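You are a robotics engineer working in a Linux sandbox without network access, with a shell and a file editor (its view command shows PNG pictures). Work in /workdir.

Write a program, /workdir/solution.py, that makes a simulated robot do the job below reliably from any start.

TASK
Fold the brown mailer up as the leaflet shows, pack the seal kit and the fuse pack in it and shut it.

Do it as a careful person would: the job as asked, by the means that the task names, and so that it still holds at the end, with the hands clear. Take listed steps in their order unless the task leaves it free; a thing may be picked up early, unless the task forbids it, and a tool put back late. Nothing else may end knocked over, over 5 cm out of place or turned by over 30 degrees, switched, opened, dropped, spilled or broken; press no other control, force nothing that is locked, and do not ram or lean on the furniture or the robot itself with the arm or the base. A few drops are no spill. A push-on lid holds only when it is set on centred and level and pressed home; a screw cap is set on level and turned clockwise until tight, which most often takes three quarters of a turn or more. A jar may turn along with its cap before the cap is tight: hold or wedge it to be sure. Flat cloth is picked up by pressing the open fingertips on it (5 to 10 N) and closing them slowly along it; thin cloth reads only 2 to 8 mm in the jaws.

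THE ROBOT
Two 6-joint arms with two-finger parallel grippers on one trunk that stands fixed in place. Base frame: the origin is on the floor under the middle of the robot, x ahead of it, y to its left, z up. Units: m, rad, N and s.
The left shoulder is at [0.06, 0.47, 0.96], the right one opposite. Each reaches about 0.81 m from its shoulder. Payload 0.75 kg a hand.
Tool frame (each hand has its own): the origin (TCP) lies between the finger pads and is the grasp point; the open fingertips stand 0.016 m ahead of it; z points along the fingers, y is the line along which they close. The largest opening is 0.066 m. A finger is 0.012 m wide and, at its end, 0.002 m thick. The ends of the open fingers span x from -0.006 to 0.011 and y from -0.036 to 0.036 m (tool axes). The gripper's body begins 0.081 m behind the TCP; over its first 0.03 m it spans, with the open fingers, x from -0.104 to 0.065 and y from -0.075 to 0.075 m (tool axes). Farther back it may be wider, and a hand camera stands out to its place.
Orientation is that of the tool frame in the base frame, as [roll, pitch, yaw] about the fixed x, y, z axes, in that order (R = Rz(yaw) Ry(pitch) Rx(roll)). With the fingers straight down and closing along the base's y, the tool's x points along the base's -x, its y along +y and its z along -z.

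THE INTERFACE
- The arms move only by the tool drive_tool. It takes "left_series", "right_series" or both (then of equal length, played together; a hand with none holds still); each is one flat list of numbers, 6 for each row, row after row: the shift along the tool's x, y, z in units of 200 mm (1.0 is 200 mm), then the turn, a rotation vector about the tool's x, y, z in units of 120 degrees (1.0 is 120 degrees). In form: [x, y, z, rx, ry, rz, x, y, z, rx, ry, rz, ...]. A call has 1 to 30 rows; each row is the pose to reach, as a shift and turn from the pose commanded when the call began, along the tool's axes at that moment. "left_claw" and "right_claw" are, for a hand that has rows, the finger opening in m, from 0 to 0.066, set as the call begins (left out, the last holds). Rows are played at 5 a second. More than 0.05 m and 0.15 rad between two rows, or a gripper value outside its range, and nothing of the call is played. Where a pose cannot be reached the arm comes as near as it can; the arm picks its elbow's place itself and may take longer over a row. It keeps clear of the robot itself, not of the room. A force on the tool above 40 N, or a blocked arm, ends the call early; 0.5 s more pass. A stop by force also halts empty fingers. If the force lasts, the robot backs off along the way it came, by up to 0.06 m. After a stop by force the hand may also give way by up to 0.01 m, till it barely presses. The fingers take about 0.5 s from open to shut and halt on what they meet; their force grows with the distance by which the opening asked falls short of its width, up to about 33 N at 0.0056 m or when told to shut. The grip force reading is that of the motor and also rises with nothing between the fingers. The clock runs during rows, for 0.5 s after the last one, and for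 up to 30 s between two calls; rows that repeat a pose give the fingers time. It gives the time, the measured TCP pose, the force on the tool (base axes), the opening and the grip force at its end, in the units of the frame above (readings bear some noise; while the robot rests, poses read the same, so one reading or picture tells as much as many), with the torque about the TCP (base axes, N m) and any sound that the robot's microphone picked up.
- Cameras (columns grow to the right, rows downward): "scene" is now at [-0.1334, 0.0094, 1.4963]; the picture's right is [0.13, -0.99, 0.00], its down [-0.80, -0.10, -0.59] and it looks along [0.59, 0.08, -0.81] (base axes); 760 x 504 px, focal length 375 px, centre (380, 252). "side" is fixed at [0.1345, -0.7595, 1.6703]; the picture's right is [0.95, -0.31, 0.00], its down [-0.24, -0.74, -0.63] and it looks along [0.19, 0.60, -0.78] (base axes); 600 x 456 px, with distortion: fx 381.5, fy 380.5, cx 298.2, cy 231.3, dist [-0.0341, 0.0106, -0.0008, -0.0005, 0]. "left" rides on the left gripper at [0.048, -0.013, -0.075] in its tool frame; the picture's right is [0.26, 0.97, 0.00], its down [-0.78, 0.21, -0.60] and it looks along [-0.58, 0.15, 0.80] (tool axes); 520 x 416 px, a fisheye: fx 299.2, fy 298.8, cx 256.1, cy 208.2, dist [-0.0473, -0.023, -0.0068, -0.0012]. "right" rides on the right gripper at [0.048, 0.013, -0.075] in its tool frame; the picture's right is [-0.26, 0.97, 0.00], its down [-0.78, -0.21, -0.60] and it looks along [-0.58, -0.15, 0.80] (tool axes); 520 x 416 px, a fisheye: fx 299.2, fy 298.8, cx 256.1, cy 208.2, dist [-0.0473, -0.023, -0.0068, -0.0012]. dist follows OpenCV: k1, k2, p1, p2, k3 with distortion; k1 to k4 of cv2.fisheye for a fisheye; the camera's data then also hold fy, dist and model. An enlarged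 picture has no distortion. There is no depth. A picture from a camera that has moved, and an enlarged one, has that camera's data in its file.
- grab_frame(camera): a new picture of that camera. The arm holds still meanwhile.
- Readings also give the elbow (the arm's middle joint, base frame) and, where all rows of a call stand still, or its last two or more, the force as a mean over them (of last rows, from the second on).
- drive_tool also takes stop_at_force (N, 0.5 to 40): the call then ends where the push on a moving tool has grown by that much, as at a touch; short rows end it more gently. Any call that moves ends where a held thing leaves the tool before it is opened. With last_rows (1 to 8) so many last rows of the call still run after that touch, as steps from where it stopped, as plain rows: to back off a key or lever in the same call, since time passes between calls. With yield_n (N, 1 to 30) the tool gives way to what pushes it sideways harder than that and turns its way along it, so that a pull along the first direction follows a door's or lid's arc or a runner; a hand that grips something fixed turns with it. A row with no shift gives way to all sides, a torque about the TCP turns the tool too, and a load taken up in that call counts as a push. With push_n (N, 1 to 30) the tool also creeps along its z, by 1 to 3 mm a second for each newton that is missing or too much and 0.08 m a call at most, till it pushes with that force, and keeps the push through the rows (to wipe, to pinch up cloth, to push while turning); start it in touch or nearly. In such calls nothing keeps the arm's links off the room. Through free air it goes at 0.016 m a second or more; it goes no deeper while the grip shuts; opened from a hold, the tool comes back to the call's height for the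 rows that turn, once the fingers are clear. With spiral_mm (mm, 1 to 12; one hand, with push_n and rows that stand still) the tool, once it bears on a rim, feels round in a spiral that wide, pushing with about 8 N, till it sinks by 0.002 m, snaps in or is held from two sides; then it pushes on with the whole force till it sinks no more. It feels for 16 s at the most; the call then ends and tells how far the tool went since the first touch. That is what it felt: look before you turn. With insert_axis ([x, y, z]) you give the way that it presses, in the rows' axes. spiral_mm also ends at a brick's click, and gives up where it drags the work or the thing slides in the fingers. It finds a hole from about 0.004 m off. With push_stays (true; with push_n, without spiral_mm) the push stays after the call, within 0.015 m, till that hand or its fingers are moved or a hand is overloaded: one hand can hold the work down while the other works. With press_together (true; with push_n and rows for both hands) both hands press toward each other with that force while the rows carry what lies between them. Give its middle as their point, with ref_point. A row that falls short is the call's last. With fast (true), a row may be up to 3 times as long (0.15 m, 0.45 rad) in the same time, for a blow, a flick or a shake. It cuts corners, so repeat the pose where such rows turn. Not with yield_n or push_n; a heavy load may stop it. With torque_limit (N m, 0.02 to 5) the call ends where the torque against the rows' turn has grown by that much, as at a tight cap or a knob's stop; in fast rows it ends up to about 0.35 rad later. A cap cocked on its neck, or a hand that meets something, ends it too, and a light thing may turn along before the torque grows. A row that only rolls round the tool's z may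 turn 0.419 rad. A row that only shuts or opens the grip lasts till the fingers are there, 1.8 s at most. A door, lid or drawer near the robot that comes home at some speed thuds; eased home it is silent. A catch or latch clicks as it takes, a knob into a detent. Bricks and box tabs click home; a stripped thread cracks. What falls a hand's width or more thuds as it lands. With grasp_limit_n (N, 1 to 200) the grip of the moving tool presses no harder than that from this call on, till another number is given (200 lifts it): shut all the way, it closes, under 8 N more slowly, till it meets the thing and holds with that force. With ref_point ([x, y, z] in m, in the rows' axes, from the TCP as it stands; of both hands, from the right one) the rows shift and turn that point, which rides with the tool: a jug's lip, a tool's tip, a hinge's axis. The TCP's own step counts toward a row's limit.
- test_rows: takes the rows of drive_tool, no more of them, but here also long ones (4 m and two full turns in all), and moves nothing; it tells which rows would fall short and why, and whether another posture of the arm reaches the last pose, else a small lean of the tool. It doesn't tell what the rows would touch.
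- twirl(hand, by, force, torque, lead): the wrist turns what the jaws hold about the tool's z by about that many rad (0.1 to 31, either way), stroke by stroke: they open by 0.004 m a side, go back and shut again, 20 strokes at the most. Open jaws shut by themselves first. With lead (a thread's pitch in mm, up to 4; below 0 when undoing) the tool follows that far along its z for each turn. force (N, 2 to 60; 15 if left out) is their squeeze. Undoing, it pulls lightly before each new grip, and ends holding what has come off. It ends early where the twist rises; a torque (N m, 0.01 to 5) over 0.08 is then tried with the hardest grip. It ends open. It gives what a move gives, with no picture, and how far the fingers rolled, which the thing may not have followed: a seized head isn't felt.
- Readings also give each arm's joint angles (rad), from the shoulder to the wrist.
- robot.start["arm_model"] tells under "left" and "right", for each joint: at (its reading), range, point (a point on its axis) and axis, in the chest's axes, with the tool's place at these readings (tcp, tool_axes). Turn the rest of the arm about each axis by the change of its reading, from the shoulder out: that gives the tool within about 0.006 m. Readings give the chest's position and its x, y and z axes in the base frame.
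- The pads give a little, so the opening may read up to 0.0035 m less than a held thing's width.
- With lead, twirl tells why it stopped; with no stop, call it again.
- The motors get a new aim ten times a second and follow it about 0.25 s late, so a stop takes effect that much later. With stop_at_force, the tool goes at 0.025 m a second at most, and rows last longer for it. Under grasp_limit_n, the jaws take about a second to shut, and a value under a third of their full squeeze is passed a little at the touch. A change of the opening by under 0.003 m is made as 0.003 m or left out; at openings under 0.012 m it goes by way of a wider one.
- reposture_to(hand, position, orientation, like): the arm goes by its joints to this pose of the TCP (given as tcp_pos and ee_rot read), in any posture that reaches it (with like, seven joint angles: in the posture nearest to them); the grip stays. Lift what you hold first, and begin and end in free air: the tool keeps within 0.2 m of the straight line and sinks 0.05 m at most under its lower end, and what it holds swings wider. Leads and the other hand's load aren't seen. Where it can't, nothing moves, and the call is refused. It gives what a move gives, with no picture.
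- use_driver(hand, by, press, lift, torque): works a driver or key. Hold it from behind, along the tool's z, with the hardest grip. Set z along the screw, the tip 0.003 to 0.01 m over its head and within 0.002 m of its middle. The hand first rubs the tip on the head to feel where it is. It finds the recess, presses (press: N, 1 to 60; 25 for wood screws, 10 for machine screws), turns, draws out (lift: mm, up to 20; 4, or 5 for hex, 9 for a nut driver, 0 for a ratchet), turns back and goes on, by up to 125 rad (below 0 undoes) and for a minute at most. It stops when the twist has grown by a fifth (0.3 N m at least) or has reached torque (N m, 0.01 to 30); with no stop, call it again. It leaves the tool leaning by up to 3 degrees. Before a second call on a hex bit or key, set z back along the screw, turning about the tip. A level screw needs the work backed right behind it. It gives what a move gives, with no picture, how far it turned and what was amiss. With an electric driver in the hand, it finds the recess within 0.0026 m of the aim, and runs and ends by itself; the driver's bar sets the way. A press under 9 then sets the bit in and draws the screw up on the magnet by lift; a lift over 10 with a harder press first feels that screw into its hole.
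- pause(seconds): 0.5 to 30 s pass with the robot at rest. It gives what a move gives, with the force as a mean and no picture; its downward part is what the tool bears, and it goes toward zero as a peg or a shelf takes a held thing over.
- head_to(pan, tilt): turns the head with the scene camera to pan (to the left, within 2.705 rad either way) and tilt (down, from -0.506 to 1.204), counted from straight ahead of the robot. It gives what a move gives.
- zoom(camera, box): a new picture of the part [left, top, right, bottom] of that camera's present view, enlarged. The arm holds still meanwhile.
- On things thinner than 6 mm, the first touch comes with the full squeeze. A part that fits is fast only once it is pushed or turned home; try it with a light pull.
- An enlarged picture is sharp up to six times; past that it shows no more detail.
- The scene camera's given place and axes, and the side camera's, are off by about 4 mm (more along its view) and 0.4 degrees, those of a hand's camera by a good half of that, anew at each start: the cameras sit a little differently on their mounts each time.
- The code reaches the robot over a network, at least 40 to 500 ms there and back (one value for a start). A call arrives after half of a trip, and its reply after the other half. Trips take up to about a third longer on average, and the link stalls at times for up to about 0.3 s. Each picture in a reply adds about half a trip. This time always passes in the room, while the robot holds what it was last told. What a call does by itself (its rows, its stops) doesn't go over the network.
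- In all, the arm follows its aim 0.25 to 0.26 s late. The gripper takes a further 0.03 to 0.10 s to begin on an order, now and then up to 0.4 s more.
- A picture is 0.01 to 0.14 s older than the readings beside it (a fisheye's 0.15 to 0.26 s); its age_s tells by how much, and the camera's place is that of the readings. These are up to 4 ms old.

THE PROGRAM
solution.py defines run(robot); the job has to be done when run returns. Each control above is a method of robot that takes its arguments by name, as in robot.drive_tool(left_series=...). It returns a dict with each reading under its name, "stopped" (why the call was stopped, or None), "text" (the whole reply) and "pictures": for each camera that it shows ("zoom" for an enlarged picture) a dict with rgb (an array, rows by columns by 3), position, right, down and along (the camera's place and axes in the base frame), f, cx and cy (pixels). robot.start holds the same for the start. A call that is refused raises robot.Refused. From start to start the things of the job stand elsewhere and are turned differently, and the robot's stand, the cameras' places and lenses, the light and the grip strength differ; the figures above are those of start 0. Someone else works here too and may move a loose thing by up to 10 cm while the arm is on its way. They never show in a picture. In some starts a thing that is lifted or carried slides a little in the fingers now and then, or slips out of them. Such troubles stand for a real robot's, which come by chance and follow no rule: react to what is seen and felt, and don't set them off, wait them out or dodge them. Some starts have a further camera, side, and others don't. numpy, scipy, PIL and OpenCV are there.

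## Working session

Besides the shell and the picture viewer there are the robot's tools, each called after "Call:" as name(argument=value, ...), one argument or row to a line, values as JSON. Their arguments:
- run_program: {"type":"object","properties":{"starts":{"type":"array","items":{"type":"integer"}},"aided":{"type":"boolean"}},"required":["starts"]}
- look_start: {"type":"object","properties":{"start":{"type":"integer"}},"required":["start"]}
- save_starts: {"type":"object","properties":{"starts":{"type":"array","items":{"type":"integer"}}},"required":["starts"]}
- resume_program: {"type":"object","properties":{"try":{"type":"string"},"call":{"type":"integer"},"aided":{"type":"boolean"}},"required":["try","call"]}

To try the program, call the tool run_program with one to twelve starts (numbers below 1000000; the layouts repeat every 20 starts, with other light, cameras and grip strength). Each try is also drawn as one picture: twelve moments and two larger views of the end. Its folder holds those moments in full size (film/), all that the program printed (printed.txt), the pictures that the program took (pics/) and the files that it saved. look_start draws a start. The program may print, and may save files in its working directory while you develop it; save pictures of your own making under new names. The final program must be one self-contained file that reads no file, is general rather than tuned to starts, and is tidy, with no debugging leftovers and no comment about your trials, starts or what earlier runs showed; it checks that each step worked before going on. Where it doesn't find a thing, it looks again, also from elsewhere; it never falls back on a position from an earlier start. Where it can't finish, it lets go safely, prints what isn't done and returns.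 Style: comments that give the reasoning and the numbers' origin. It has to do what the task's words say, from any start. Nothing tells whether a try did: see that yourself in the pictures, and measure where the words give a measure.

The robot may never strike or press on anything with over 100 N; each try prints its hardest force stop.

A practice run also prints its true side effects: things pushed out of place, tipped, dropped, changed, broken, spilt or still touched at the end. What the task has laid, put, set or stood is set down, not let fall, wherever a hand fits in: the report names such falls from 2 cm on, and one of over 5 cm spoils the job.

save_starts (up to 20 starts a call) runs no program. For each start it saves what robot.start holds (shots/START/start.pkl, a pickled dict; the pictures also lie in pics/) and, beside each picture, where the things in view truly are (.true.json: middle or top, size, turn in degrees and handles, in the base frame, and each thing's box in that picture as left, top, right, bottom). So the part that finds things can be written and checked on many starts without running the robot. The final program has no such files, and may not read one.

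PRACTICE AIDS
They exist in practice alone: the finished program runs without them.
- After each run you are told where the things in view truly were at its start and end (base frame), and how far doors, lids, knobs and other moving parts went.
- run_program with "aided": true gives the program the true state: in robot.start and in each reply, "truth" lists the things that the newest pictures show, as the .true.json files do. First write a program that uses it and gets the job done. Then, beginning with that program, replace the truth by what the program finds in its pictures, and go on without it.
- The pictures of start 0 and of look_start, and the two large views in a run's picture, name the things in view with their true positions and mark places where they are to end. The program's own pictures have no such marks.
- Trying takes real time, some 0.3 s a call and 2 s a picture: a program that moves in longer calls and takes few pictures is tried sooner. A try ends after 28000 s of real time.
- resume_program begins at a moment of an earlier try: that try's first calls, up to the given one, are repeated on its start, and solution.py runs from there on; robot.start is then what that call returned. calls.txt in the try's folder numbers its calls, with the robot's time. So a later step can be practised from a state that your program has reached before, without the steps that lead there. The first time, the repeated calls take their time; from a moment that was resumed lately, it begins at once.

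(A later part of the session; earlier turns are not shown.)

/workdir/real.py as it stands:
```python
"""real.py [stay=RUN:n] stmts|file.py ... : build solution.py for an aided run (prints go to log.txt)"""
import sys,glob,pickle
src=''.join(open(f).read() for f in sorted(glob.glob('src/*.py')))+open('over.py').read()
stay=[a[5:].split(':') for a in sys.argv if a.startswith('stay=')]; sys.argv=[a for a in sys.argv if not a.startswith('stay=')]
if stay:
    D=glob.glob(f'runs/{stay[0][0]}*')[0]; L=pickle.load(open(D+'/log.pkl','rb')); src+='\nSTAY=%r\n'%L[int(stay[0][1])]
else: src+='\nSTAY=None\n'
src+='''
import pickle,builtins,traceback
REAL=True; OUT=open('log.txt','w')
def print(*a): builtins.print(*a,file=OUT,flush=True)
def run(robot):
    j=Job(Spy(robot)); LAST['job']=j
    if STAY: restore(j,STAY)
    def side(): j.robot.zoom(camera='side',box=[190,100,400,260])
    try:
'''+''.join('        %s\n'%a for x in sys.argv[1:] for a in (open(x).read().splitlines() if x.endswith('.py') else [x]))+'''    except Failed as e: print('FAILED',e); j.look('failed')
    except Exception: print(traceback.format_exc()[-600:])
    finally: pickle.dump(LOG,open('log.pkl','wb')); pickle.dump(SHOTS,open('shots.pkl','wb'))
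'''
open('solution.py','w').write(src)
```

```bash
cd /workdir; wc src/*.py over.py real.py sim.py loc.py; cat src/a_base.py src/b_arm.py
```

```text
   43   177  1160 src/a_base.py
  188  1256  9605 src/b_arm.py
   57   399  2937 src/c_mailer.py
  118   714  5896 src/d_view.py
  154   966  8044 src/e_sight.py
  451  2906 22303 src/f_job.py
   61   311  4272 over.py
   21    91  1167 real.py
  184  1018 16240 sim.py
   24   124  1421 loc.py
 1301  7962 73045 total
"""Fold the brown mailer as the leaflet shows, pack the seal kit and the fuse pack, and shut it."""
import cv2
import numpy as np
from scipy.optimize import differential_evolution, least_squares
from scipy.spatial.transform import Rotation

# Lengths are in mm and angles in degrees throughout, except for joint angles (rad) and for what
# goes to or comes from the robot (m, rad).
TABLE = 740.0
SIDE = {'left': 1, 'right': -1}
OTHER = {'left': 'right', 'right': 'left'}
X, Y, Z = np.eye(3)


class Failed(Exception):
    """A step that cannot be finished."""


def sin(a):
    return np.sin(np.radians(a))


def cos(a):
    return np.cos(np.radians(a))


def unit(v):
    v = np.asarray(v, float)
    return v / (np.linalg.norm(v, axis=-1, keepdims=True) + 1e-12)


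def rot(axis, angle):
    """Rotation matrix about a unit axis."""
    x, y, z = axis
    K = np.array([[0, -z, y], [z, 0, -x], [-y, x, 0]])
    return np.eye(3) + sin(angle) * K + (1 - cos(angle)) * K @ K


def steps(first, last, most):
    """Evenly spaced values from first to last, at most so far apart."""
    return np.linspace(first, last, int(np.ceil(abs(last - first) / most)) + 1)


# ---------------------------------------------------------------------------------------------
# The arms
# ---------------------------------------------------------------------------------------------
# Link lengths as in robot.start["arm_model"]. Poses are those of the point between the
# fingertips, which stands TIP ahead of the TCP, since all folding is done with the very tips.
UPPER_X, UPPER_Z, FOREARM, HAND, TIP = 59.55, 300.0, 300.0, 216.0, 16.0
Q_MIN = np.array([-3.05, -1.81, 0.27, -3.05, -1.83, -3.05])
Q_MAX = np.array([3.05, 1.21, 3.05, 3.05, 2.18, 3.05])
OPEN = 66.0
ROWS_PER_S = 5
DOWN = np.diag([-1.0, 1.0, -1.0])
# The joints, identified from command minus reading: the lag from dry friction (rad), the sag
# (rad for each mm of the hand's lever about the joint) and the stiffness (N mm/rad).
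FRICTION = np.array([2.7, 14.0, 6.0, 2.5, 3.0, 2.5]) * 1e-3
SAG = np.array([0, 41, 27, 65, 35, 0]) * 1e-6
STIFFNESS = np.array([65, 250, 250, 40, 55, 20]) * 1e3


def shoulder(hand):
    return np.array([60.0, 470.0 * SIDE[hand], 960.0])


def chain(hand, q):
    """Fingertip position, tool axes, and each joint's axis and a point on it."""
    a = np.degrees(q)
    waist = rot(Z, a[0])
    elbow = shoulder(hand) + waist @ rot(Y, a[1]) @ [UPPER_X, 0, UPPER_Z]
    fore = waist @ rot(Y, a[1] + a[2]) @ rot(Z, a[3])
    wrist = elbow + FOREARM * fore[:, 2]
    R = fore @ rot(Y, a[4]) @ rot(Z, a[5])
    axes = np.array([Z, waist[:, 1], waist[:, 1], fore[:, 2], fore[:, 1], R[:, 2]])
    points = np.array([shoulder(hand), shoulder(hand), elbow, wrist, wrist, wrist])
    return wrist + HAND * R[:, 2], R, axes, points


def solve(hand, p, R, near=None):
    """Joint angles for a pose, elbow up; with near, the wrist posture closest to those angles."""
    d = p - HAND * R[:, 2] - shoulder(hand)
    upper, bent, reach = np.hypot(UPPER_X, UPPER_Z), np.arctan2(UPPER_X, UPPER_Z), np.linalg.norm(d)
    rise = np.arccos(np.clip((upper**2 + reach**2 - FOREARM**2) / (2 * upper * reach), -1, 1))
    bend = np.arccos(np.clip((reach**2 - upper**2 - FOREARM**2) / (2 * upper * FOREARM), -1, 1))
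    arm = [np.arctan2(d[1], d[0]), np.arctan2(np.hypot(d[0], d[1]), d[2]) - rise - bent, bend + bent]
    M = (rot(Z, np.degrees(arm[0])) @ rot(Y, np.degrees(arm[1] + arm[2]))).T @ R
    both = [np.array(arm + [np.arctan2(s * M[1, 2], s * M[0, 2]), s * np.arccos(np.clip(M[2, 2], -1, 1)),
                            np.arctan2(s * M[2, 1], -s * M[2, 0])]) for s in (1, -1)]
    if near is None:
        return both[0]
    return near + min(((q - near + np.pi) % (2 * np.pi) - np.pi for q in both), key=lambda d: abs(d).sum())


def step_between(hand, first, last):
    """The TCP's shift and turn from one set of joint angles to another, in the first one's tool axes."""
    (p0, R0), (p, R) = chain(hand, first)[:2], chain(hand, last)[:2]
    return (p - p0 - TIP * (R[:, 2] - R0[:, 2])) @ R0, Rotation.from_matrix(R0.T @ R).as_rotvec(degrees=True)


class Arm:
    """One arm's state. Its joints truly stand a constant offset from their readings, and its
    base a constant shift from where it is said to be."""

    def __init__(self, hand, reply):
        self.hand = hand
        self.offset, self.shift = np.zeros(6), np.zeros(3)
        self.sense = np.zeros(6)
        self.read(reply)
        self.adopt(self.reading)

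    def read(self, reply):
        s = -SIDE[self.hand]
        rough = np.array(reply[self.hand + '_joint angles'])[[0, 1, 3, 4, 5, 6]] * [s, 1, 1, s, 1, s]
        R = Rotation.from_euler('xyz', reply[self.hand + '_ee_rot']).as_matrix()
        self.reading = solve(self.hand, 1000 * np.array(reply[self.hand + '_tcp_pos']) + TIP * R[:, 2], R, rough)
        self.width = 1000 * reply[self.hand + '_gripper_width']

    def adopt(self, command):
        """Take over a command that the robot has set by itself."""
        self.command, self.goal, self.force = command, self.reading, np.zeros(3)

    def forward(self, q):
        p, R = chain(self.hand, q + self.offset)[:2]
        return p + self.shift, R

    def inverse(self, p, R, near=None):
        return solve(self.hand, p - self.shift, R, near) - self.offset

    def pose(self):
        return self.forward(self.reading)

    def aim(self):
        return self.forward(self.goal)

    def lead(self, q, force):
        """The command that brings the soft joints to q and has the fingertips push with a force."""
        self.sense = np.clip(self.sense + (q - self.goal) / 0.001, -1, 1)
        self.goal, self.force = q, force
        tip, R, axes, points = chain(self.hand, q)
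        lever = np.cross(axes, points[3] + 100 * R[:, 2] - points)[:, 2]
        return q + SAG * lever + FRICTION * self.sense + np.cross(axes, tip - points) @ force / STIFFNESS


class Arms:
    """Moves the fingertips through true poses, making up for offsets, friction and sag."""

    def __init__(self, robot):
        self.robot = robot
        self.arm = {hand: Arm(hand, robot.start) for hand in SIDE}
        self.clicks = 0

    def __getitem__(self, hand):
        return self.arm[hand]

    def note(self, reply):
        for arm in self.arm.values():
            arm.read(reply)
        self.clicks += str(reply.get('heard')).count('click')
        return reply

    def wait(self, seconds):
        self.note(self.robot.pause(seconds=seconds))

    def reposture(self, hand, p, R):
        """Go to a pose by the robot's own path; this also makes its command known exactly."""
        q, s = solve(hand, p, R), -SIDE[hand]
        self.note(self.robot.reposture_to(
            hand=hand, position=((p - TIP * R[:, 2]) / 1000).tolist(),
            orientation=Rotation.from_matrix(R).as_euler('xyz').tolist(),
            like=np.insert(q * [s, 1, 1, s, 1, s], 2, 0).tolist()))
        self.arm[hand].adopt(q)

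    def plan(self, paths, speed, swing):
        """Rows of (joint angles, force) for each hand, through its waypoints (p, R[, force])."""
        rows = {hand: [(self.arm[hand].goal, self.arm[hand].force)] for hand in paths}
        count = max(map(len, paths.values()))
        for i in range(count):
            legs, n = {}, 1
            for hand, path in paths.items():
                p, R, force = (*path[min(i, len(path) - 1)], np.zeros(3))[:3]
                q0, force0 = rows[hand][-1]
                p0, R0 = self.arm[hand].forward(q0)
                turn, dq = Rotation.from_matrix(R0.T @ R).as_rotvec(), self.arm[hand].inverse(p, R) - q0
                legs[hand] = p0, p - p0, R0, turn, q0, dq, force0, force - force0
                n = max(n, np.linalg.norm(p - p0) * ROWS_PER_S / speed, np.linalg.norm(force - force0) / 6,
                        abs(dq).max() / 0.25 if i in swing else np.linalg.norm(turn) / 0.12)
            n = int(np.ceil(n - 1e-3))
            times = [(k + 1) / n for k in range(n)]
            if i == count - 1 and speed > 45:
                times[-1:] = [1 - 0.25 / n, 1]  # ease in, or the soft joints overshoot
            for hand, (p0, dp, R0, turn, q0, dq, force0, dforce) in legs.items():
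                for t in times:
                    R = R0 @ Rotation.from_rotvec(turn * t).as_matrix()
                    q = q0 + dq * t if i in swing else self.arm[hand].inverse(p0 + dp * t, R, rows[hand][-1][0])
                    if (q < Q_MIN).any() or (q > Q_MAX).any():
                        raise Failed('a pose is out of the %s arm\'s reach' % hand + str((i, q.round(2))))
                    rows[hand].append((q, force0 + dforce * t))
        return {hand: r[1:] for hand, r in rows.items()}

    def move(self, paths, speed=120, swing=(), claws=None, dwell=0, **options):
        """Follow the waypoints in straight lines; the legs listed in swing go by the joints."""
        rows = self.plan(paths, speed, swing)
        commands = [{hand: self.arm[hand].command for hand in rows}]
        for row in zip(*(r + r[-1:] * dwell for r in rows.values())):
            last, new = commands[-1], {hand: self.arm[hand].lead(*step) for hand, step in zip(rows, row)}
            # A row may go 50 mm and 8.6 degrees, a fast one farther.
            size = np.max([np.linalg.norm(step_between(hand, last[hand], new[hand]), axis=1) for hand in rows], axis=0)
            parts = steps(0, 1, 1 / max(1, *size / ((80, 18) if swing else (48, 8))))[1:]
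            commands += [{hand: last[hand] + t * (new[hand] - last[hand]) for hand in rows} for t in parts]
        for first in range(1, len(commands), 30):
            call = dict(options, fast=bool(swing), **{hand + '_claw': w / 1000 for hand, w in (claws or {}).items()})
            for hand in rows:
                series = [step_between(hand, self.arm[hand].command, c[hand]) for c in commands[first:first + 30]]
                call[hand + '_series'] = (np.array(series) / [[200], [120]]).ravel().tolist()
                self.arm[hand].command = commands[first:first + 30][-1][hand]
            reply = self.note(self.robot.drive_tool(**call))
            if reply['stopped']:
                for arm in self.arm.values():
                    arm.adopt(arm.reading)
                raise Failed(reply['stopped'])
            if any('out of reach' in key for key in reply):
                raise Failed('an arm fell short of its pose')

    def stay(self, hand):
        return (*self.arm[hand].aim(), self.arm[hand].force)

    def grip(self, hands, width, **options):
        """Set the opening with the hands at rest; in motion, the robot may take it for a lost hold."""
        self.move({hand: [self.stay(hand)] for hand in hands}, claws={hand: width for hand in hands}, **options)
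```

```bash
cd /workdir; cat src/c_mailer.py src/d_view.py src/e_sight.py
```

```text
# ---------------------------------------------------------------------------------------------
# The mailer
# ---------------------------------------------------------------------------------------------
# Its frame: u from the middle of the floor toward the lid, v to the left, w up from the table.
# The panels were measured on rectified pictures of the flat blank. Each has its parent, the way
# it points when flat, its crease's distance from the middle, and its outline, whose last side is
# the crease. A fold angle is 0 when flat and 90 in the finished box.
THICK = 2.8
WALL, END, SIDE_WALL, HEIGHT, LID, WING = 59.0, 95.0, 98.2, 63.0, 114.5, 87.0
EAR_OUTLINE = [(62, 95), (62, 146), (66, 150), (104, 150), (117.5, 125), (120, 95)]
WING_OUTLINE = [(123.5, 87), (125, 96), (130, 106), (138, 115), (148, 124), (160, 133), (173, 140.5),
                (211, 140.5), (229.5, 87)]
TUCK_HALF = [(236.5, 81.5), (270.5, 81.5), (279, 80), (286, 75), (291, 68), (292.5, 59.5)]


def blank_panels():
    def band(u0, u1, v):
        return [(u0, v), (u1, v), (u1, -v), (u0, -v)]

    panels = {'floor': (None, X, 0, band(-WALL, WALL, SIDE_WALL)),
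              'front': ('floor', -X, WALL, band(-WALL, -122, END)),
              'back': ('floor', X, WALL, band(WALL, 122, END)),
              'lid': ('back', X, 122, band(122, 236.5, WING)),
              'tuck': ('lid', X, 236.5, TUCK_HALF + [(u, -v) for u, v in TUCK_HALF[::-1]])}
    for side, s in SIDE.items():
        for name, parent, outline in (
                ('front ear', 'front', [(-u, v) for u, v in EAR_OUTLINE]),
                ('back ear', 'back', EAR_OUTLINE),
                ('wing', 'lid', WING_OUTLINE),
                ('outer', 'floor', np.fliplr(band(SIDE_WALL, 161.3, 60.5))),
                ('top', side + ' outer', np.fliplr(band(161.3, 168.1, 56.5))),
                ('inner', side + ' top', [(56, 168.1), (53.5, 229), (-53.5, 229), (-56, 168.1)])):
            panels[side + ' ' + name] = (parent, s * Y, outline[0][1], np.array(outline) * [1, s])
    return {name: (parent, way, crease, np.array(outline, float))
            for name, (parent, way, crease, outline) in panels.items()}


PANELS = blank_panels()


def spring(name, angle):
    """The moment (N mm) with which a fresh crease resists; about 45 % of a fold is elastic."""
    outline = PANELS[name][3]
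    return np.linalg.norm(outline[0] - outline[-1]) * np.radians(0.45 * angle + 7)


def placements(state):
    """For each panel, the rotation and shift that take its flat (u, v, w) to the base frame."""
    placed = {'floor': (rot(Z, state['yaw']), np.array([state['x'], state['y'], TABLE]))}
    for name, (parent, way, crease, _) in PANELS.items():
        if parent:
            R, t = placed[parent]
            fold, pivot = rot((way[1], -way[0], 0), state[name]), way * crease + Z * THICK / 2
            placed[name] = R @ fold, t + R @ (pivot - fold @ pivot)
    return placed



def rim_points():
    """Points along all cut edges: each one's panel and, in the flat, itself, a neighbour along
    the edge and a neighbour outside it."""
    names, points = [], []
    for name, (parent, _, _, outline) in PANELS.items():
        for a, b in zip(outline, outline[1:]) if parent else ():
            along = unit(b - a)
            out = np.array([along[1], -along[0]])
            out *= np.sign(out @ (a - outline.mean(axis=0)))
            for t in steps(0, np.linalg.norm(b - a), 4)[1:-1]:
                p = a + t * along
                if not any(owner == name and abs(p @ way[:2] - crease) < 1 for owner, way, crease, _ in PANELS.values()):
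                    names.append(name)
                    points.append([(*q, THICK) for q in (p, p + along, p + out)])
    return np.array(names), np.array(points)


RIM_PANEL, RIM = rim_points()


def on_table(points, pose):
    """Points of a thing that lies at (x, y, yaw), in the base frame."""
    return points @ rot(Z, pose[2]).T + [pose[0], pose[1], TABLE]


# ---------------------------------------------------------------------------------------------
# Pictures
# ---------------------------------------------------------------------------------------------
def corners(low, high):
    return np.array([(x, y, z) for x in (low[0], high[0]) for y in (low[1], high[1]) for z in (low[2], high[2])], float)


def twisted(frame, twist):
    """A frame (origin, axes), shifted and turned in its own axes by six numbers."""
    return frame[0] + frame[1] @ twist[:3], frame[1] @ cv2.Rodrigues(np.radians(twist[3:]))[0]


def twist_between(first, last):
    return np.r_[(last[0] - first[0]) @ first[1], Rotation.from_matrix(first[1].T @ last[1]).as_rotvec(degrees=True)]


def search(score, middle, reach, rounds=25):
    """The best numbers within reach of the middle, by a global search."""
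    bounds = np.c_[np.subtract(middle, reach), np.add(middle, reach)]
    return differential_evolution(lambda x: -score(x), bounds, maxiter=rounds, popsize=12, recombination=0.9,
                                  tol=0, polish=False, seed=0, x0=middle).x


class View:
    """A picture with its camera. Behind the given convex bodies and outside, its values are NaN."""

    def __init__(self, picture, bodies=(), twist=np.zeros(6)):
        axes = np.array([picture[key] for key in ('right', 'down', 'along')]).T
        self.frame = twisted((1000 * np.array(picture['position']), Rotation.from_matrix(axes).as_matrix()), twist)
        self.focal = np.array([picture['f'], picture.get('fy', picture['f'])])
        self.centre = np.array([picture['cx'], picture['cy']]) - 0.5
        self.fisheye = picture['dist'] if picture.get('model') == 'fisheye' else None
        rgb = cv2.GaussianBlur(np.asarray(picture['rgb'], np.float32), (0, 0), 0.8)
        for body in bodies:
            cv2.fillConvexPoly(rgb, self.hull(body), [np.nan] * 3)
        red, green, blue = cv2.split(rgb)
        self.grey = (red + green + blue) / 3
        self.warmth = (red - blue) / (red + blue + 10)
        self.yellowness = (green - blue) / (red + green + blue + 10)

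    def project(self, points, frame=None):
        origin, axes = frame or self.frame
        d = (points - origin) @ axes
        if self.fisheye is None:
            return d[..., :2] / d[..., 2:] * self.focal + self.centre
        r = np.hypot(d[..., :1], d[..., 1:2]) + 1e-9
        angle = np.minimum(np.arctan2(r, d[..., 2:]), 1.25)
        return d[..., :2] / r * angle * np.polyval([*self.fisheye[::-1], 1], angle**2) * self.focal + self.centre

    def hull(self, body):
        return cv2.convexHull(self.project(body).round().astype(np.int32))

    def at_height(self, pixels, z):
        """Where the rays through pixels of a plain picture meet a level plane."""
        origin, axes = self.frame
        rays = (pixels - self.centre) / self.focal @ axes[:, :2].T + axes[:, 2]
        return origin + rays * (z - origin[2]) / rays[..., 2:]

    @staticmethod
    def sample(image, pixels):
        return cv2.remap(image, pixels.astype(np.float32), None, cv2.INTER_LINEAR, borderValue=np.nan)

    def contrast(self, pixels):
        """How many of these pairs of pixels have the first on card and the second on the table."""
        inside, outside = self.sample(self.warmth, pixels).T
        return np.nansum(np.clip((inside - outside) / 0.12, -1, 1))

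    def fit_edges(self, rim, start, spread, reaches):
        """Adjust some numbers till the rim that they give lies on the picture's bright-to-dark edges.

        Each round looks so many pixels to either side. Gives the numbers, their covariance and
        which points found an edge.
        """
        x, prior = np.array(start, float), np.diag(1 / np.square(spread, dtype=float))
        for reach in reaches:
            at, along, out = np.moveaxis(rim(x), 1, 0)
            normal = unit((along - at) @ [[0, 1], [-1, 0]])
            normal *= np.sign((normal * (out - at)).sum(axis=1, keepdims=True))
            shifts = np.arange(-reach - 1, reach + 1.1, 0.25)
            profile = self.sample(self.grey, at[:, None] + normal[:, None] * shifts[:, None])
            drop = np.nan_to_num(profile[:, :-6] + profile[:, 1:-5] - profile[:, 5:-1] - profile[:, 6:]) / 2
            seen, found = drop.max(axis=1) > 10, shifts[3:-3][drop.argmax(axis=1)]
            slope = np.stack([((rim(x + 0.01 * e)[:, 0] - at) * normal).sum(axis=1) / 0.01 for e in np.eye(len(x))], 1)
            step = 0 * x
            for scale in np.geomspace(reach, max(0.7, reach / 5), 6):
                weight = seen / (1 + ((found - slope @ step) / scale)**2)**2
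                information = slope.T * weight @ slope + prior
                step = np.linalg.solve(information, slope.T @ (weight * found) - prior @ (x - start))
            x += step
        return x, np.linalg.inv(information), weight > 0.1


# ---------------------------------------------------------------------------------------------
# Calibration
# ---------------------------------------------------------------------------------------------
DECK = corners((0, -600, 813), (184, 600, 836))
PAIRS = np.concatenate([RIM[k::9, :1] + (RIM[k::9, 2:] - RIM[k::9, :1]) * [[-d], [d]] for k, d in ((0, 5), (3, 13), (6, 28))])
# How far off each thing usually is: the joints' readings (rad), an arm's base, a hand's camera and the scene camera.
JOINT_SPREAD = np.array([15, 15, 15, 40, 40, 40]) * 1e-3
BASE_SPREAD = np.array([4, 4, 1])
MOUNT_SPREAD = np.array([2.5, 2.5, 3.5, 0.25, 0.25, 0.25])
SCENE_SPREAD = np.array([4, 4, 7, 0.4, 0.4, 0.4])


def arm_bodies(arm):
    """Convex bodies that cover an arm with a margin, beginning with the two fingers."""
    p, R, _, joints = chain(arm.hand, arm.reading + arm.offset)
    sections = ((4, 10, (-4, 7)), (-30, 21, (0, 19)), (-63, 32, (4, 31)), (-92, 26, (4, 31)))
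    hand = [np.array([(x, s * (arm.width / 2 + y), z) for z, half, ys in sections for x in (-half, half) for y in ys])
            for s in (-1, 1)]
    hand += [corners(*box) for box in (((-35, -80, -122), (35, 80, -86)), ((-35, -35, -216), (35, 35, -116)),
                                       ((-122, -27, -160), (0, 27, -100)), ((0, -30, -118), (72, 30, -80)))]
    links = [np.vstack([joints[i] + corners([-42] * 3, [42] * 3) for i in ends]) for ends in ((1, 2), (2, 3))]
    return [arm.shift + body for body in [p + part @ R.T for part in hand] + links]


class Sighting:
    """A picture of the flat blank, which tells where its camera truly was."""

    def __init__(self, view, hand=None, reading=None):
        self.view, self.hand, self.reading = view, hand, reading
        if hand:
            p, R = chain(hand, reading)[:2]
            self.mount = (view.frame[0] - p) @ R, R.T @ view.frame[1]

    def camera(self, twist, offset, shift):
        if not self.hand:
            return twisted(self.view.frame, twist)
        p, R = chain(self.hand, self.reading + offset)[:2]
        return twisted((p + shift + R @ self.mount[0], R @ self.mount[1]), twist)

    def measure(self, frame, pose, reaches):
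        rim = on_table(RIM, pose)
        twist, covariance, found = self.view.fit_edges(
            lambda twist: self.view.project(rim, twisted(frame, twist)), np.zeros(6), [10] * 3 + [3] * 3, reaches)
        origin, axes = twisted(frame, twist)
        self.seen = (origin - on_table(0 * Z, pose)) @ rot(Z, pose[2]), rot(Z, -pose[2]) @ axes
        # The links give a little, differently in each posture.
        slack = np.diag([0.4] * 3 + [0.15] * 3)**2 * bool(self.hand)
        self.weight, self.found = np.linalg.inv(np.linalg.cholesky(covariance + slack)), found.sum()

    def misfit(self, frame, pose):
        return self.weight @ twist_between((on_table(self.seen[0], pose), rot(Z, pose[2]) @ self.seen[1]), frame)


def adjust(sightings, pose):
    """The errors that explain the sightings best.

    Gives the blank's pose and, for each camera, its twist on its mount, the offsets of its arm's
    joints and the shift of its arm's base.
    """
    spread = np.concatenate([(30, 30, 5), SCENE_SPREAD] + [MOUNT_SPREAD, JOINT_SPREAD, BASE_SPREAD] * 2)
    usual = np.r_[pose, np.zeros(36)]
    x, pairs = usual.copy(), on_table(PAIRS, pose)

    def errors(x):
        return {None: (x[3:9], None, None), 'left': np.split(x[9:24], [6, 12]), 'right': np.split(x[24:], [6, 12])}

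    def misfits(x):
        error = errors(x)
        return np.concatenate([s.misfit(s.camera(*error[s.hand]), x[:3]) for s in sightings] + [(x - usual) / spread])

    for hand in SIDE:
        twist, offset, shift = errors(x)[hand]
        offset[:] = search(lambda trial: sum(s.view.contrast(s.view.project(pairs, s.camera(twist, trial, shift)))
                                             for s in sightings if s.hand == hand), offset, 3.2 * JOINT_SPREAD, 18)
    for reaches in ((14, 8, 4, 3), (5, 3, 3)):
        for s in sightings:
            s.measure(s.camera(*errors(x)[s.hand]), x[:3], reaches)
        x = least_squares(misfits, x, x_scale=spread, loss='cauchy', f_scale=reaches[0] / 2).x
    agreeing = [s.hand for s, misfit in zip(sightings, misfits(x)[:-len(x)].reshape(-1, 6))
                if s.found > 70 and abs(misfit).max() < 4]
    if min(agreeing.count(hand) for hand in SIDE) < 5:
        raise Failed('the cameras do not agree on where the blank lies')
    return x[:3], errors(x)


# ---------------------------------------------------------------------------------------------
# Seeing the things
# ---------------------------------------------------------------------------------------------
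# The cartons' sizes, in the order of packing: the smaller one lies on the larger one.
CARTONS = {'seal kit': (125, 52, 19), 'fuse pack': (110, 48, 18)}


def carton_body(size, pose, level=0):
    return on_table(corners((-size[0] / 2, -size[1] / 2, level), (size[0] / 2, size[1] / 2, level + size[2])), pose)


def coloured(view, name):
    """The seal kit is blue and white, the fuse pack yellow and white."""
    return view.warmth < -0.22 if name == 'seal kit' else view.yellowness > 0.21


class Sight:
    """Looks through the scene camera, with the head held still."""

    def __init__(self, robot, arms):
        self.robot, self.arms, self.twist = robot, arms, np.zeros(6)
        robot.head_to(pan=0.0, tilt=0.95)
        self.whole = View(robot.grab_frame(camera='scene')['pictures']['scene'])

    def zoom(self, points, hidden=()):
        pixels = np.clip(self.whole.project(points), 0, self.whole.grey.shape[::-1])
        reply = self.robot.zoom(camera='scene', box=[int(v) for v in (*pixels.min(axis=0), *pixels.max(axis=0))])
        bodies = [body for hand in SIDE for body in arm_bodies(self.arms[hand])]
        return View(reply['pictures']['zoom'], [DECK, *bodies, *hidden], self.twist)

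    def blank(self):
        """A view of the flat blank, and its (x, y, yaw)."""
        view = self.zoom(corners((220, -380, TABLE), (680, 420, TABLE)))
        rough = search(lambda pose: view.contrast(view.project(on_table(PAIRS, pose))), (330, 0, 0), (180, 280, 55), 50)
        pose, _, found = view.fit_edges(lambda pose: view.project(on_table(RIM, pose)), rough, (10, 10, 3), (8, 4, 3))
        if found.sum() < 150:
            raise Failed('the flat blank is not in sight')
        return view, pose

    def from_hand(self, hand):
        self.arms.wait(0.5)
        view = View(self.robot.grab_frame(camera=hand)['pictures'][hand], arm_bodies(self.arms[hand])[:2])
        return Sighting(view, hand, self.arms[hand].reading)

    def carton(self, name, level=0, hidden=()):
        """A carton's (x, y, yaw), if it lies flat on a level so far above the table."""
        size = CARTONS[name]
        view = self.zoom(corners((220, -560, TABLE), (760, 560, TABLE)))
        _, _, stats, middles = cv2.connectedComponentsWithStats(coloured(view, name).astype(np.uint8))
        blobs = [(area, *p[:2]) for area, p in zip(stats[1:, -1], view.at_height(middles[1:], TABLE + level + size[2]))
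                 if area > 30 and 150 < p[0] < 800 and abs(p[1]) < 600]
        if not blobs:
            return None
        rough = (*max(blobs)[1:], 0)
        view = self.zoom(carton_body((260, 260, 0), rough, level), hidden)
        white = (view.grey > 1.45 * np.nanpercentile(view.grey, 35)) & (view.warmth < 0.17)
        mask = cv2.morphologyEx((coloured(view, name) | white).astype(np.uint8), cv2.MORPH_CLOSE, np.ones((9, 9)))
        votes = np.where(np.isnan(view.grey), 0, 2.0 * mask - 1).astype(np.float32)

        def score(pose):
            inside = cv2.fillConvexPoly(0 * mask, view.hull(carton_body(size, pose, level)), 1)
            return cv2.mean(votes, inside)[0] * cv2.countNonZero(inside)

        pose = search(score, rough, (50, 50, 100), 40)
        self.quality = score(pose) / cv2.contourArea(view.hull(carton_body(size, pose, level)))
        self.debug = view, mask
        return pose
```

```bash
cd /workdir; cat src/f_job.py
```

```text
# ---------------------------------------------------------------------------------------------
# The job
# ---------------------------------------------------------------------------------------------
# Hand poses are written for the left hand in the mailer's frame and mirrored for the right.
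# In DOWN the jaws close along v and the gripper's bulky side faces the lid. That side faces the
# robot in TURNED, outward in ACROSS and inward in ALONG.
TURNED, ACROSS, ALONG, ASKEW = (rot(Z, angle) @ DOWN for angle in (180, 90, -90, -150))
WAY = {'back': 1, 'front': -1}
FACING = {'back': TURNED, 'front': DOWN}
HOLD = 17
# The blank is longer than the room between the leaflet and the place where both arms reach all
# round it, so its back wall is raised at a nearer place first.
FIRST_PLACE = {'x': 298.0, 'y': 0.0, 'yaw': 0.0}
WORK_PLACE = {'x': 410.0, 'y': 0.0, 'yaw': 0.0}
# Where a hand has room to turn, and where it is out of the picture.
BESIDE, AWAY = np.array([380, 320, TABLE + 165]), np.array([330, 520, TABLE + 220])


def outward(angle, A):
    """The attitude A with the hand's body leaning out to its own side."""
    return rot(X, -angle) @ A


def nearward(angle, A):
    """The attitude A with the hand's body leaning toward the robot."""
    return rot(Y, -angle) @ A


def mirrored(hand, p, A):
    mirror = np.diag([1, SIDE[hand], 1])
    return mirror @ p, mirror @ A @ mirror


def bearing(hand, p):
    return np.degrees(np.arctan2(*(p - shoulder(hand))[1::-1]))


def beside(hand, waypoint):
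    """The pose beside the mailer with the wrist about as at a waypoint."""
    p = BESIDE * [1, SIDE[hand], 1]
    return p, rot(Z, bearing(hand, p) - bearing(hand, waypoint[0])) @ waypoint[1]


def within_reach(hand, p, R):
    """R, leant toward the shoulder as far as is needed to reach p with the elbow well bent."""
    across = unit(np.cross(p - shoulder(hand), Z))
    for lean in range(0, 60, 2):
        leant = rot(across, lean) @ R
        if np.linalg.norm(p - HAND * leant[:, 2] - shoulder(hand)) < 575:
            break
    return leant


def on_lid(lean, along, v, inward=0):
    """A point that rides with the lid, which leans so far from upright toward shut."""
    return nearward(lean, np.array([-inward, v, along])) + [WALL + 1, 0, HEIGHT + THICK / 2]


class Job:
    def __init__(self, robot):
        self.robot = robot
        self.arms = Arms(robot)
        self.sight = Sight(robot, self.arms)
        self.state = {}

    # ----- Getting about

    def at(self, hand, point, A, shift=0, force=(0, 0, 0), state=None):
        """A waypoint; the middle between the fingertips is shifted from the point along the jaws."""
        state, mirror = state or self.state, np.diag([1, SIDE[hand], 1])
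        F = rot(Z, state['yaw']) @ mirror
        return F @ (point + A[:, 1] * shift) + [state['x'], state['y'], TABLE], F @ A @ mirror, F @ force

    def tip(self, hand, shift=0):
        """Where the point of such a waypoint has got to."""
        p, R = self.arms[hand].pose()
        p = p - R[:, 1] * shift * SIDE[hand] - [self.state['x'], self.state['y'], TABLE]
        return p @ rot(Z, self.state['yaw']) * [1, SIDE[hand], 1]

    def go(self, hand, *path, claw=None, **options):
        """Move one hand. If the other one holds the mailer down, it braces against the push."""
        paths, holder = {hand: path}, self.arms[OTHER[hand]]
        if holder.force[2] <= -HOLD:
            paths[holder.hand] = [(*holder.aim(), (*way, 0 * Z)[2] * [-0.7, -0.7, 0] - HOLD * Z) for way in path]
        self.arms.move(paths, claws=None if claw is None else {hand: claw}, **options)

    def both(self, path, hands=SIDE, claw=None, **options):
        """Move the hands together; path gives a hand's waypoints."""
        self.arms.move({hand: path(hand) for hand in hands}, claws=None if claw is None else dict.fromkeys(hands, claw), **options)

    def enter(self, path, hands=SIDE, claw=OPEN):
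        self.both(lambda hand: [beside(hand, path(hand)[0]), *path(hand)], hands, claw, swing=[0, 1], speed=200)

    def withdraw(self, hand, back=0, up=0):
        """Waypoints that draw back along the fingers, then go up."""
        p, R = self.arms[hand].aim()
        p = p - back * R[:, 2]
        return [(p + min(up, 3) * Z, R), (p + up * Z, R)]

    def leave(self, hands=SIDE, back=0, up=0):
        def path(hand):
            out = self.withdraw(hand, back, up)
            return [*out, beside(hand, out[-1])]

        self.both(path, hands, swing=[2], speed=200)

    def stand_back(self, hands=SIDE):
        self.both(lambda hand: [mirrored(hand, AWAY, DOWN)], hands, swing=[0], speed=280)

    def pinch(self, hands, what):
        self.arms.grip(hands, 0)
        if not all(0.8 < self.arms[hand].width < 5 for hand in hands):
            raise Failed('the jaws missed the ' + what)

    def hold_down(self, hand, u, v, A):
        """Press the floor on the table with the shut fingertips."""
        p, R, _ = self.at(hand, (u, v, THICK + 2), A)
        R = within_reach(hand, p, R)
        self.enter(lambda _: [(p + 90 * Z, R), (p + 6 * Z, R)], [hand], 0)
        self.go(hand, (p + Z, R), (p, R, -HOLD * Z), speed=12)

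    # ----- Getting ready

    def calibrate(self):
        """Show each hand's camera the flat blank, with the wrist in all the ways the job needs."""
        tour = (((290, 90, 100), DOWN), ((380, 150, 90), ALONG), ((470, 110, 110), ASKEW),
                ((470, 200, 100), outward(40, rot(Z, -120) @ DOWN)), ((320, 190, 80), outward(48, rot(Z, 20) @ DOWN)),
                ((340, 170, 150), nearward(50, outward(95, ACROSS))), ((380, 30, 140), outward(50, ACROSS)))
        for hand in SIDE:
            self.arms.reposture(hand, *mirrored(hand, AWAY, DOWN))
        view, pose = self.sight.blank()
        sightings, aside = [Sighting(view)], np.clip(on_table(85 * X, pose)[1] / 2, -60, 60)
        for hand in SIDE:
            for point, A in tour:
                p, R = mirrored(hand, point, A)
                p = p + [0, aside, TABLE]
                self.go(hand, (p, within_reach(hand, p, R)), swing=[0], claw=OPEN, speed=220)
                sightings.append(self.sight.from_hand(hand))
            self.stand_back([hand])
        if abs(self.sight.blank()[1] - pose).max() > 1:
            raise Failed('the blank was moved')
        pose, errors = adjust(sightings, pose)
        self.sight.twist = errors[None][0]
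        for hand in SIDE:
            self.arms[hand].offset, self.arms[hand].shift = errors[hand][1:]
        self.state = dict(zip(FIRST_PLACE, pose), **dict.fromkeys(list(PANELS)[1:], 0.0))

    def carry(self, name, pose, target, level=0):
        """Take a carton across its width and set it down at (x, y, yaw), on a level above the table."""
        hand = 'left' if pose[1] > 0 else 'right'
        p, q = on_table(8 * Z, pose), on_table((8 + level) * Z, target)
        # Of the two ways to hold it, take the one with the gripper's bulky side away from the
        # leaflet and the lid, if the wrist turns that far.
        turn = min((a for a in pose[2] % 180 + 180 * np.arange(-2, 2) if abs(a - bearing(hand, p)) < 160),
                   key=lambda a: cos(a + 40 * SIDE[hand]))
        end = target[2] % 180 - 180 * (turn < 0)
        R = within_reach(hand, p, rot(Z, turn - end) @ within_reach(hand, q, rot(Z, end) @ DOWN))
        S = rot(Z, end - turn) @ R
        self.go(hand, (p + 150 * Z, R), (p + 60 * Z, R), swing=[0], claw=OPEN, speed=200)
        self.tell('hover ' + name)
        self.go(hand, (p + 20 * Z, R), (p, R), speed=60)
        self.arms.grip([hand], 0, grasp_limit_n=10)
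        self.tell('gripped')
        if abs(self.arms[hand].width + 1 - CARTONS[name][1]) > 5:
            raise Failed('the jaws missed the ' + name)
        high = (HEIGHT + 28 if level else 16) * Z
        self.go(hand, (p + 8 * Z, R), (p + high, R), (q + high - level * Z + bool(level) * 220 * SIDE[hand] * Y, S),
                (q + high - level * Z, S), (q + 8 * Z, S), speed=100)
        self.go(hand, (q, S, -2 * Z), speed=12)
        self.tell('set')
        self.arms.grip([hand], self.arms[hand].width + 9, grasp_limit_n=200)
        self.leave([hand], up=90 - level)
        self.stand_back([hand])

    def clear_away(self, name):
        pose = self.find(name)
        side = np.sign(pose[1])
        limit = max(325, side * self.state['y'] + 255)
        if (side * carton_body(CARTONS[name], pose)[:, 1]).min() < limit:
            self.carry(name, pose, (420, side * (limit + 70), 90))

    def slide_blank(self):
        """Clamp the flat blank between two fingertips at the ends of its back ears, and slide it."""
        def clamp(hand, t, gap, height, squeeze=0, load=0):
            state = {key: self.state[key] + t * (FIRST_PLACE[key] - self.state[key]) for key in FIRST_PLACE}
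            p, _, force = self.at(hand, (78, 150 + gap, height), DOWN, force=(0, -squeeze, -load), state=state)
            R = rot(Z, state['yaw'] / 2) @ mirrored(hand, p, outward(8, DOWN))[1]
            R = within_reach(hand, p - SIDE[hand] * R[:, 1] * OPEN / 2, R)
            return p - SIDE[hand] * R[:, 1] * OPEN / 2, R, force

        self.enter(lambda h: [clamp(h, 0, 10, 80), clamp(h, 0, 10, 7)])
        self.both(lambda h: [clamp(h, 0, 8, 0, 0, 1), clamp(h, 0, 0, 0, 3, 1), clamp(h, 0, 0, 0, 7, 1)], speed=12)
        self.both(lambda h: [clamp(h, t, -0.5, 7, 7) for t in steps(0, 1, 0.34)], speed=44)
        self.both(lambda h: [clamp(h, 1, 0, 5, 3), clamp(h, 1, 10, 5), clamp(h, 1, 12, 50)], speed=60)
        self.leave()
        self.look('slid')

    # ----- The back and front walls

    def pry(self, hand, A, finger, u, hinge, radius, angle, dwell=0):
        """Lift a flat flap by friction: push on its edge toward its crease and rise along its arc."""
        edge, shift = np.array([u, hinge + radius, 0.0]), -finger * OPEN / 2

        def to(point, inward=0, down=0):
            return self.at(hand, point, A, shift, (0, -inward, -down))

        self.enter(lambda _: [to(edge + [0, 7, 70]), to(edge + [0, 7, 5])], [hand])
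        self.go(hand, to(edge + [0, 6, -1], 0, 5), speed=12)
        edge[2] = self.tip(hand, shift)[2]
        self.tell('  z %.1f' % edge[2])
        self.go(hand, to(edge + 6 * Y, 0, 1), to(edge, 1, 1), to(edge, 4, 1), to(edge, 8, 1), to(edge, 8, 4), speed=10)
        self.tell('  met %s' % (self.tip(hand, shift) - edge).round(1))
        edge = self.tip(hand, shift)
        arc = [to(edge + radius * np.array([0, cos(a) - 1, sin(a)]), 8 * cos(a)) for a in steps(0, angle, 230 / radius)]
        self.go(hand, *[to(edge + z * Z, 8) for z in (0, 0.3, 0.6, 1, 2)], *arc[1:], speed=21, dwell=dwell)
        self.go(hand, to(edge + [0, 15, radius * sin(angle)]), speed=45)
        self.tell('pried')

    def on_ear(self, hand, wall, angle, width=THICK, push=0, out=25, state=None):
        """Jaws round an ear, one fingertip behind the card, with its wall at an angle."""
        way = WAY[wall]
        tilt = np.interp(angle, [14, 30, 105, 148, 175], [42, 30, -14, -28, -44])
        rise = np.interp(angle, [14, 50, 75, 105, 148, 175], [8, 36, 38, 36, 28, 22])
        fold = rot(Y, -way * angle)
        A = fold @ rot(Z, -way * rise) @ outward(90 - tilt, FACING[wall])
        point = fold @ [way * 45, END + out * cos(tilt), out * sin(tilt) - THICK / 2]
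        return self.at(hand, point + [way * WALL, 0, THICK / 2], A, way * width / 2, fold[:, 2] * push, state)

    def lift_wall(self, wall, hand='left'):
        way = WAY[wall]

        def ramp(u, v, w):
            return self.at(hand, (way * u, v, w), outward(48, FACING[wall]), way * 20)

        self.hold_down(OTHER[hand], 3 * way, -38, outward(10, DOWN if wall == 'back' else TURNED))
        self.pry(hand, outward(10, FACING[wall]), -way, way * 80, END, 55, 35)
        self.go(hand, ramp(94, 175, 30), ramp(94, 160, 4), claw=40, swing=[0])
        self.go(hand, ramp(94, 140, 4), ramp(98, 124, 12), self.on_ear(hand, wall, 0, 40), speed=35)
        self.go(hand, self.on_ear(hand, wall, 0, 14), claw=14)
        self.go(hand, self.on_ear(hand, wall, 0))
        self.pinch([hand], 'ear')
        self.go(hand, *[self.on_ear(hand, wall, a, push=spring(wall, a) / 32) for a in steps(14, 98, 12)], speed=60, dwell=10)
        self.tell('lifted')
        self.go(hand, self.on_ear(hand, wall, 84, push=1), speed=60)
        self.leave([OTHER[hand]], up=90)
        self.look('up')

    def raise_wall(self, wall):
        hands = list(SIDE)
        if self.state[wall] < 30:
            self.lift_wall(wall, hands.pop(0))
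        now = self.state[wall]

        def turn(*stages, speed=60):
            self.both(lambda h: [(*self.on_ear(h, wall, angle, state=WORK_PLACE)[:2], -down * Z) for angle, down in stages], speed=speed)

        self.enter(lambda h: [self.on_ear(h, wall, now, out=out) for out in (90, 25)], hands, 50)
        self.pinch(hands, 'ear')
        self.tell('both')
        turn((84, 0))
        self.tell('carried')
        turn((96, 1), (108, 2), (120, 3), (130, 4))
        turn((145, 7), (160, 11), speed=30)
        self.tell('pushed')
        self.arms.wait(12)
        self.tell('over')
        turn((140, 3), (126, 2), (112, 1), (98, 0), (84, 0))
        self.arms.grip(SIDE, 24)
        self.both(lambda h: [self.on_ear(h, wall, 84, out=85, state=WORK_PLACE)])
        self.leave()
        self.look(wall)

    # ----- The side walls

    def fold_ears(self, hand, last, dwell):
        """Push each ear round from outside with the shut fingertips."""
        A = outward(54, rot(Z, 20) @ DOWN)
        self.enter(lambda _: [self.at(hand, (0, 200, 60), A)], [hand], 0)
        for wall, way in WAY.items():
            ear, tilt = '%s %s ear' % (hand, wall), rot(Y, way * (90 - self.state[wall]))

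            def behind(angle, r=30, push=0):
                along, normal = tilt @ [-way * sin(angle), cos(angle), 0], tilt @ [-way * cos(angle), -sin(angle), 0]
                point = [way * WALL, END, 0] + tilt @ Z * 28 + r * along - np.interp(angle, [0, 90], [8, 3]) * normal
                return self.at(hand, point, rot(Z, way * np.interp(angle, [110, 160], [0, 14])) @ A, force=normal * push)

            first = min(self.state[ear], 0) - 15
            self.go(hand, self.at(hand, (0, 200, 60), A), self.at(hand, (way * 90, 170, 32), A), speed=180)
            self.go(hand, behind(first, 66), behind(first, 38),
                    *[behind(a, 30, spring(ear, max(a, 0)) / 30) for a in steps(first, last, 15)[1:]], speed=50, dwell=dwell)
            self.tell('ear')
            self.go(hand, behind(90, 30, 0.5), behind(70, 45), behind(50, 75), self.at(hand, (0, 200, 60), A))
        self.leave([hand])
        self.look('ears')

    def lift_side(self, hand):
        def to(v, z, lean):
            return self.at(hand, (0, v, z), nearward(max(0, 16 - lean / 2), outward(lean, DOWN)), -20)

        self.pry(hand, outward(10, DOWN), 1, 0, 164, 65, 48, dwell=5)
        self.go(hand, to(245, 25, 48), to(238, 4, 48), claw=40, swing=[0])
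        self.go(hand, to(210, 4, 48), to(195, 20, 48), speed=40)
        self.go(hand, *[to(SIDE_WALL + r * cos(a), r * sin(a), lean) for a, r, lean in
                        ((25, 92, 45), (45, 88, 34), (65, 86, 25), (82, 85, 18), (97, 84, 12))], speed=80, dwell=10)
        self.go(hand, to(125, 84, 15), to(160, 110, 25), to(200, 120, 25), to(250, 90, 25))
        self.look('free')

    def over_side(self, hand, v, z, lean, width, push=0, down=0):
        """Open jaws astride the side wall, the inner fingertip at (v, z)."""
        return self.at(hand, (-8, v, z), nearward(11, outward(lean, DOWN)), width / 2, (0, -push, -down))

    def sweep(self, hand):
        def to(*where):
            return self.over_side(hand, *where)

        self.go(hand, to(205, 50, 30, OPEN), claw=OPEN)
        self.go(hand, to(150, 55, 30, OPEN), to(120, 75, 30, OPEN, 1), to(100, 84, 25, OPEN, 1.5), speed=70)
        self.go(hand, to(80, 86, 22, OPEN, 1.5), to(62, 78, 20, OPEN, 1.5, 1), to(52, 68, 18, OPEN, 1, 1), speed=50)
        self.go(hand, to(56, 64, 18, 50, 0, 1), claw=50, speed=40)
        self.tell('held')

    def square(self, hand):
        self.go(hand, *self.withdraw(hand, up=30), self.at(hand, (0, 110, 90), outward(15, ASKEW)))
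        for wall, v, lean in (('front', 80, 15), ('back', 117, 48)):
            way, ear, now = WAY[wall], self.state['%s %s ear' % (hand, wall)] * (v > END), self.state[wall]

            def to(angle, back=0, pull=0, down=0):
                tilt = rot(Y, way * (90 - angle)) @ rot(Z, way * ear)
                A = rot(Y, -way * (5 + (90 - angle) / 4)) @ tilt @ outward(lean, ALONG)
                point = [way * WALL, END, THICK / 2] + tilt @ [0, v - END, 44] - back * A[:, 2]
                return self.at(hand, point, A, force=(-way * pull, 0, -down))

            self.go(hand, to(now, 50), to(now), swing=[0], claw=30, speed=150)
            self.pinch([hand], wall + ' wall')
            self.go(hand, to(now, 0, 0, 12), to(86, 0, 1.5, 12), speed=25, dwell=2)
            self.tell('pulled')
            if wall == 'front':
                self.go(hand, to(88, 0, 1))
                self.arms.grip([hand], 30)
                self.go(hand, to(88, 45))

    def roll_in(self, hand):
        def to(*where):
            return self.over_side(hand, *where)

        helper = OTHER[hand]
        self.go(hand, to(52, 58, 12, 50, 0, 1), to(52, 38, 0, 50, 0, 2), to(55, 29, -9, 50, 0, 2), speed=30)
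        self.tell('down')
        if self.arms[helper].width > 0.8:
            self.go(helper, self.arms[helper].aim())
            self.arms.grip([helper], 30)
            self.leave([helper], back=60, up=60)
        self.arms.grip([hand], 32)
        self.go(hand, to(69, 20, -9, 32, 0, 1), speed=30)
        self.arms.grip([hand], 0)
        self.tell('pinched')
        self.arms.grip([hand], 0, grasp_limit_n=5)
        p, R = self.arms[hand].pose()[0], self.arms[hand].aim()[1]
        self.go(hand, (p, R), (p - 2 * Z, R, -6 * Z), (p - 4 * Z, R, -12 * Z), speed=10, dwell=2)
        self.go(hand, (p - 4 * Z, R))
        self.arms.grip([hand], 40, grasp_limit_n=200)
        self.leave([hand], up=75)

    def fold_side(self, hand):
        holder = OTHER[hand]
        first = self.state[holder + ' outer'] < 80
        self.hold_down(holder, -5, 35, nearward(4, outward(14, ASKEW)))
        if self.state[hand + ' outer'] < 25:
            self.fold_ears(hand, *((128, 5) if first else (150, 20)))
            self.lift_side(hand)
        self.sweep(hand)
        if first:
            self.square(holder)
        else:
            self.go(holder, *self.withdraw(holder, up=20), *[self.at(holder, (0, v, 88), outward(14, ASKEW)) for v in (70, 160)])
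            self.leave([holder])
        self.roll_in(hand)
        self.look('locked')

    # ----- Packing and shutting

    def pack(self, name):
        level = THICK + (name == 'fuse pack') * CARTONS['seal kit'][2]
        self.stand_back()
        middle = self.at('left', (2, 0, 0), DOWN)[0]
        self.carry(name, self.find(name), (*middle[:2], self.state['yaw'] + 90), level)
        self.look('packed')

    def on_wing(self, hand, lid, wing, slant, splay, out=0, push=0, shut=0):
        fold = nearward(lid, rot(Z, wing))
        A = fold @ outward(slant, nearward(-splay, ALONG))
        point = on_lid(lid, 83, WING) + fold @ (38 * Y) - out * A[:, 2]
        return self.at(hand, point, A, force=-push * fold[:, 0] - nearward(lid, shut * X))

    def fold_wings(self):
        lid = self.state['lid'] + self.state['back'] - 90
        self.enter(lambda h: [self.on_wing(h, lid, 0, 35, min(lid + 12, 0), out) for out in (50, 0)], claw=36)
        self.both(lambda h: [self.on_wing(h, max(lid, -18), 0, 25, -6)], speed=60)
        self.pinch(SIDE, 'wing')
        fold = [(-8, 0, 8, -4)] + [(5, a, 3, a / 6.5, 0, spring('left wing', a) / 38, 0.5) for a in steps(20, 96, 20)]
        lower = [(a, 96, 2, 15, 0, 2.4, 1) for a in steps(15, 55, 10)] + [(54, 89, 2, 5, 0, 0, 0.5)]
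        self.both(lambda h: [self.on_wing(h, *way) for way in fold + lower], speed=50)
        self.tell('in')

    def leave_wing(self, hand):
        self.arms.grip([hand], 26)
        p, R, _ = self.on_wing(hand, 54, 89, 2, 5, 40)
        self.go(hand, (p, R), speed=60)
        self.go(hand, (p + [0, 110 * SIDE[hand], 10], nearward(-20, R)), speed=90)

    def tuck_in(self, hand='left', most=116):
        holder = OTHER[hand]

        def to(lid, tuck, out=0, shut=0):
            A = nearward(lid + tuck, rot(Z, -tuck / 9) @ outward(100 + tuck / 8, ACROSS))
            point = on_lid(lid, LID, 70) + nearward(lid + min(tuck, 105), 25 * Z) - out * A[:, 2]
            return self.at(hand, point, A, force=-nearward(lid, shut * X))

        def behind(*point):
            return self.at(holder, point, outward(35, DOWN))

        self.leave_wing(hand)
        self.go(hand, self.at(hand, (-40, 200, 130), outward(40, DOWN)), swing=[0], claw=40, speed=150)
        self.look('out')
        lid = self.state['lid'] + self.state['back'] - 90
        self.go(hand, to(lid, 0, 90), to(lid, 0), swing=[0], speed=150)
        self.pinch([hand], 'tuck flap')
        self.leave_wing(holder)
        way = [behind(60, 200, 110), behind(95, 60, 90), behind(WALL + 28, 0, 44), behind(WALL + 16, 0, 44)]
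        self.go(holder, *way, swing=[0], claw=0, speed=150)
        self.tell('held')
        self.go(hand, *[to(52, a) for a in steps(15, most, 20)], speed=60)
        self.tell('over')
        self.go(hand, to(58, most, 0, 1), to(65, most, 0, 1.5), to(73, most - 4, 0, 2), speed=30)
        self.tell('entered')
        self.go(hand, to(73, 100, 0, 1), speed=30)
        self.arms.grip([hand], 12)
        self.go(hand, to(73, 100, 50), speed=60)
        self.leave([hand], back=20, up=60)
        self.go(holder, *way[-2::-1])
        self.leave([holder])
        self.look('let')

    def press_lid(self, hand='left'):
        def top(lid, up=0, push=0):
            return self.at(hand, on_lid(lid, 98, 10, -2 - up), outward(15, ACROSS), force=-push * Z)

        self.enter(lambda _: [top(62, 35)], [hand], 0)
        self.go(hand, top(70, 3), top(80, 0, 2), top(90, 0, 3), top(90, 0, 6), speed=30, dwell=10)
        self.leave([hand], up=60)
        self.look('shut')
```

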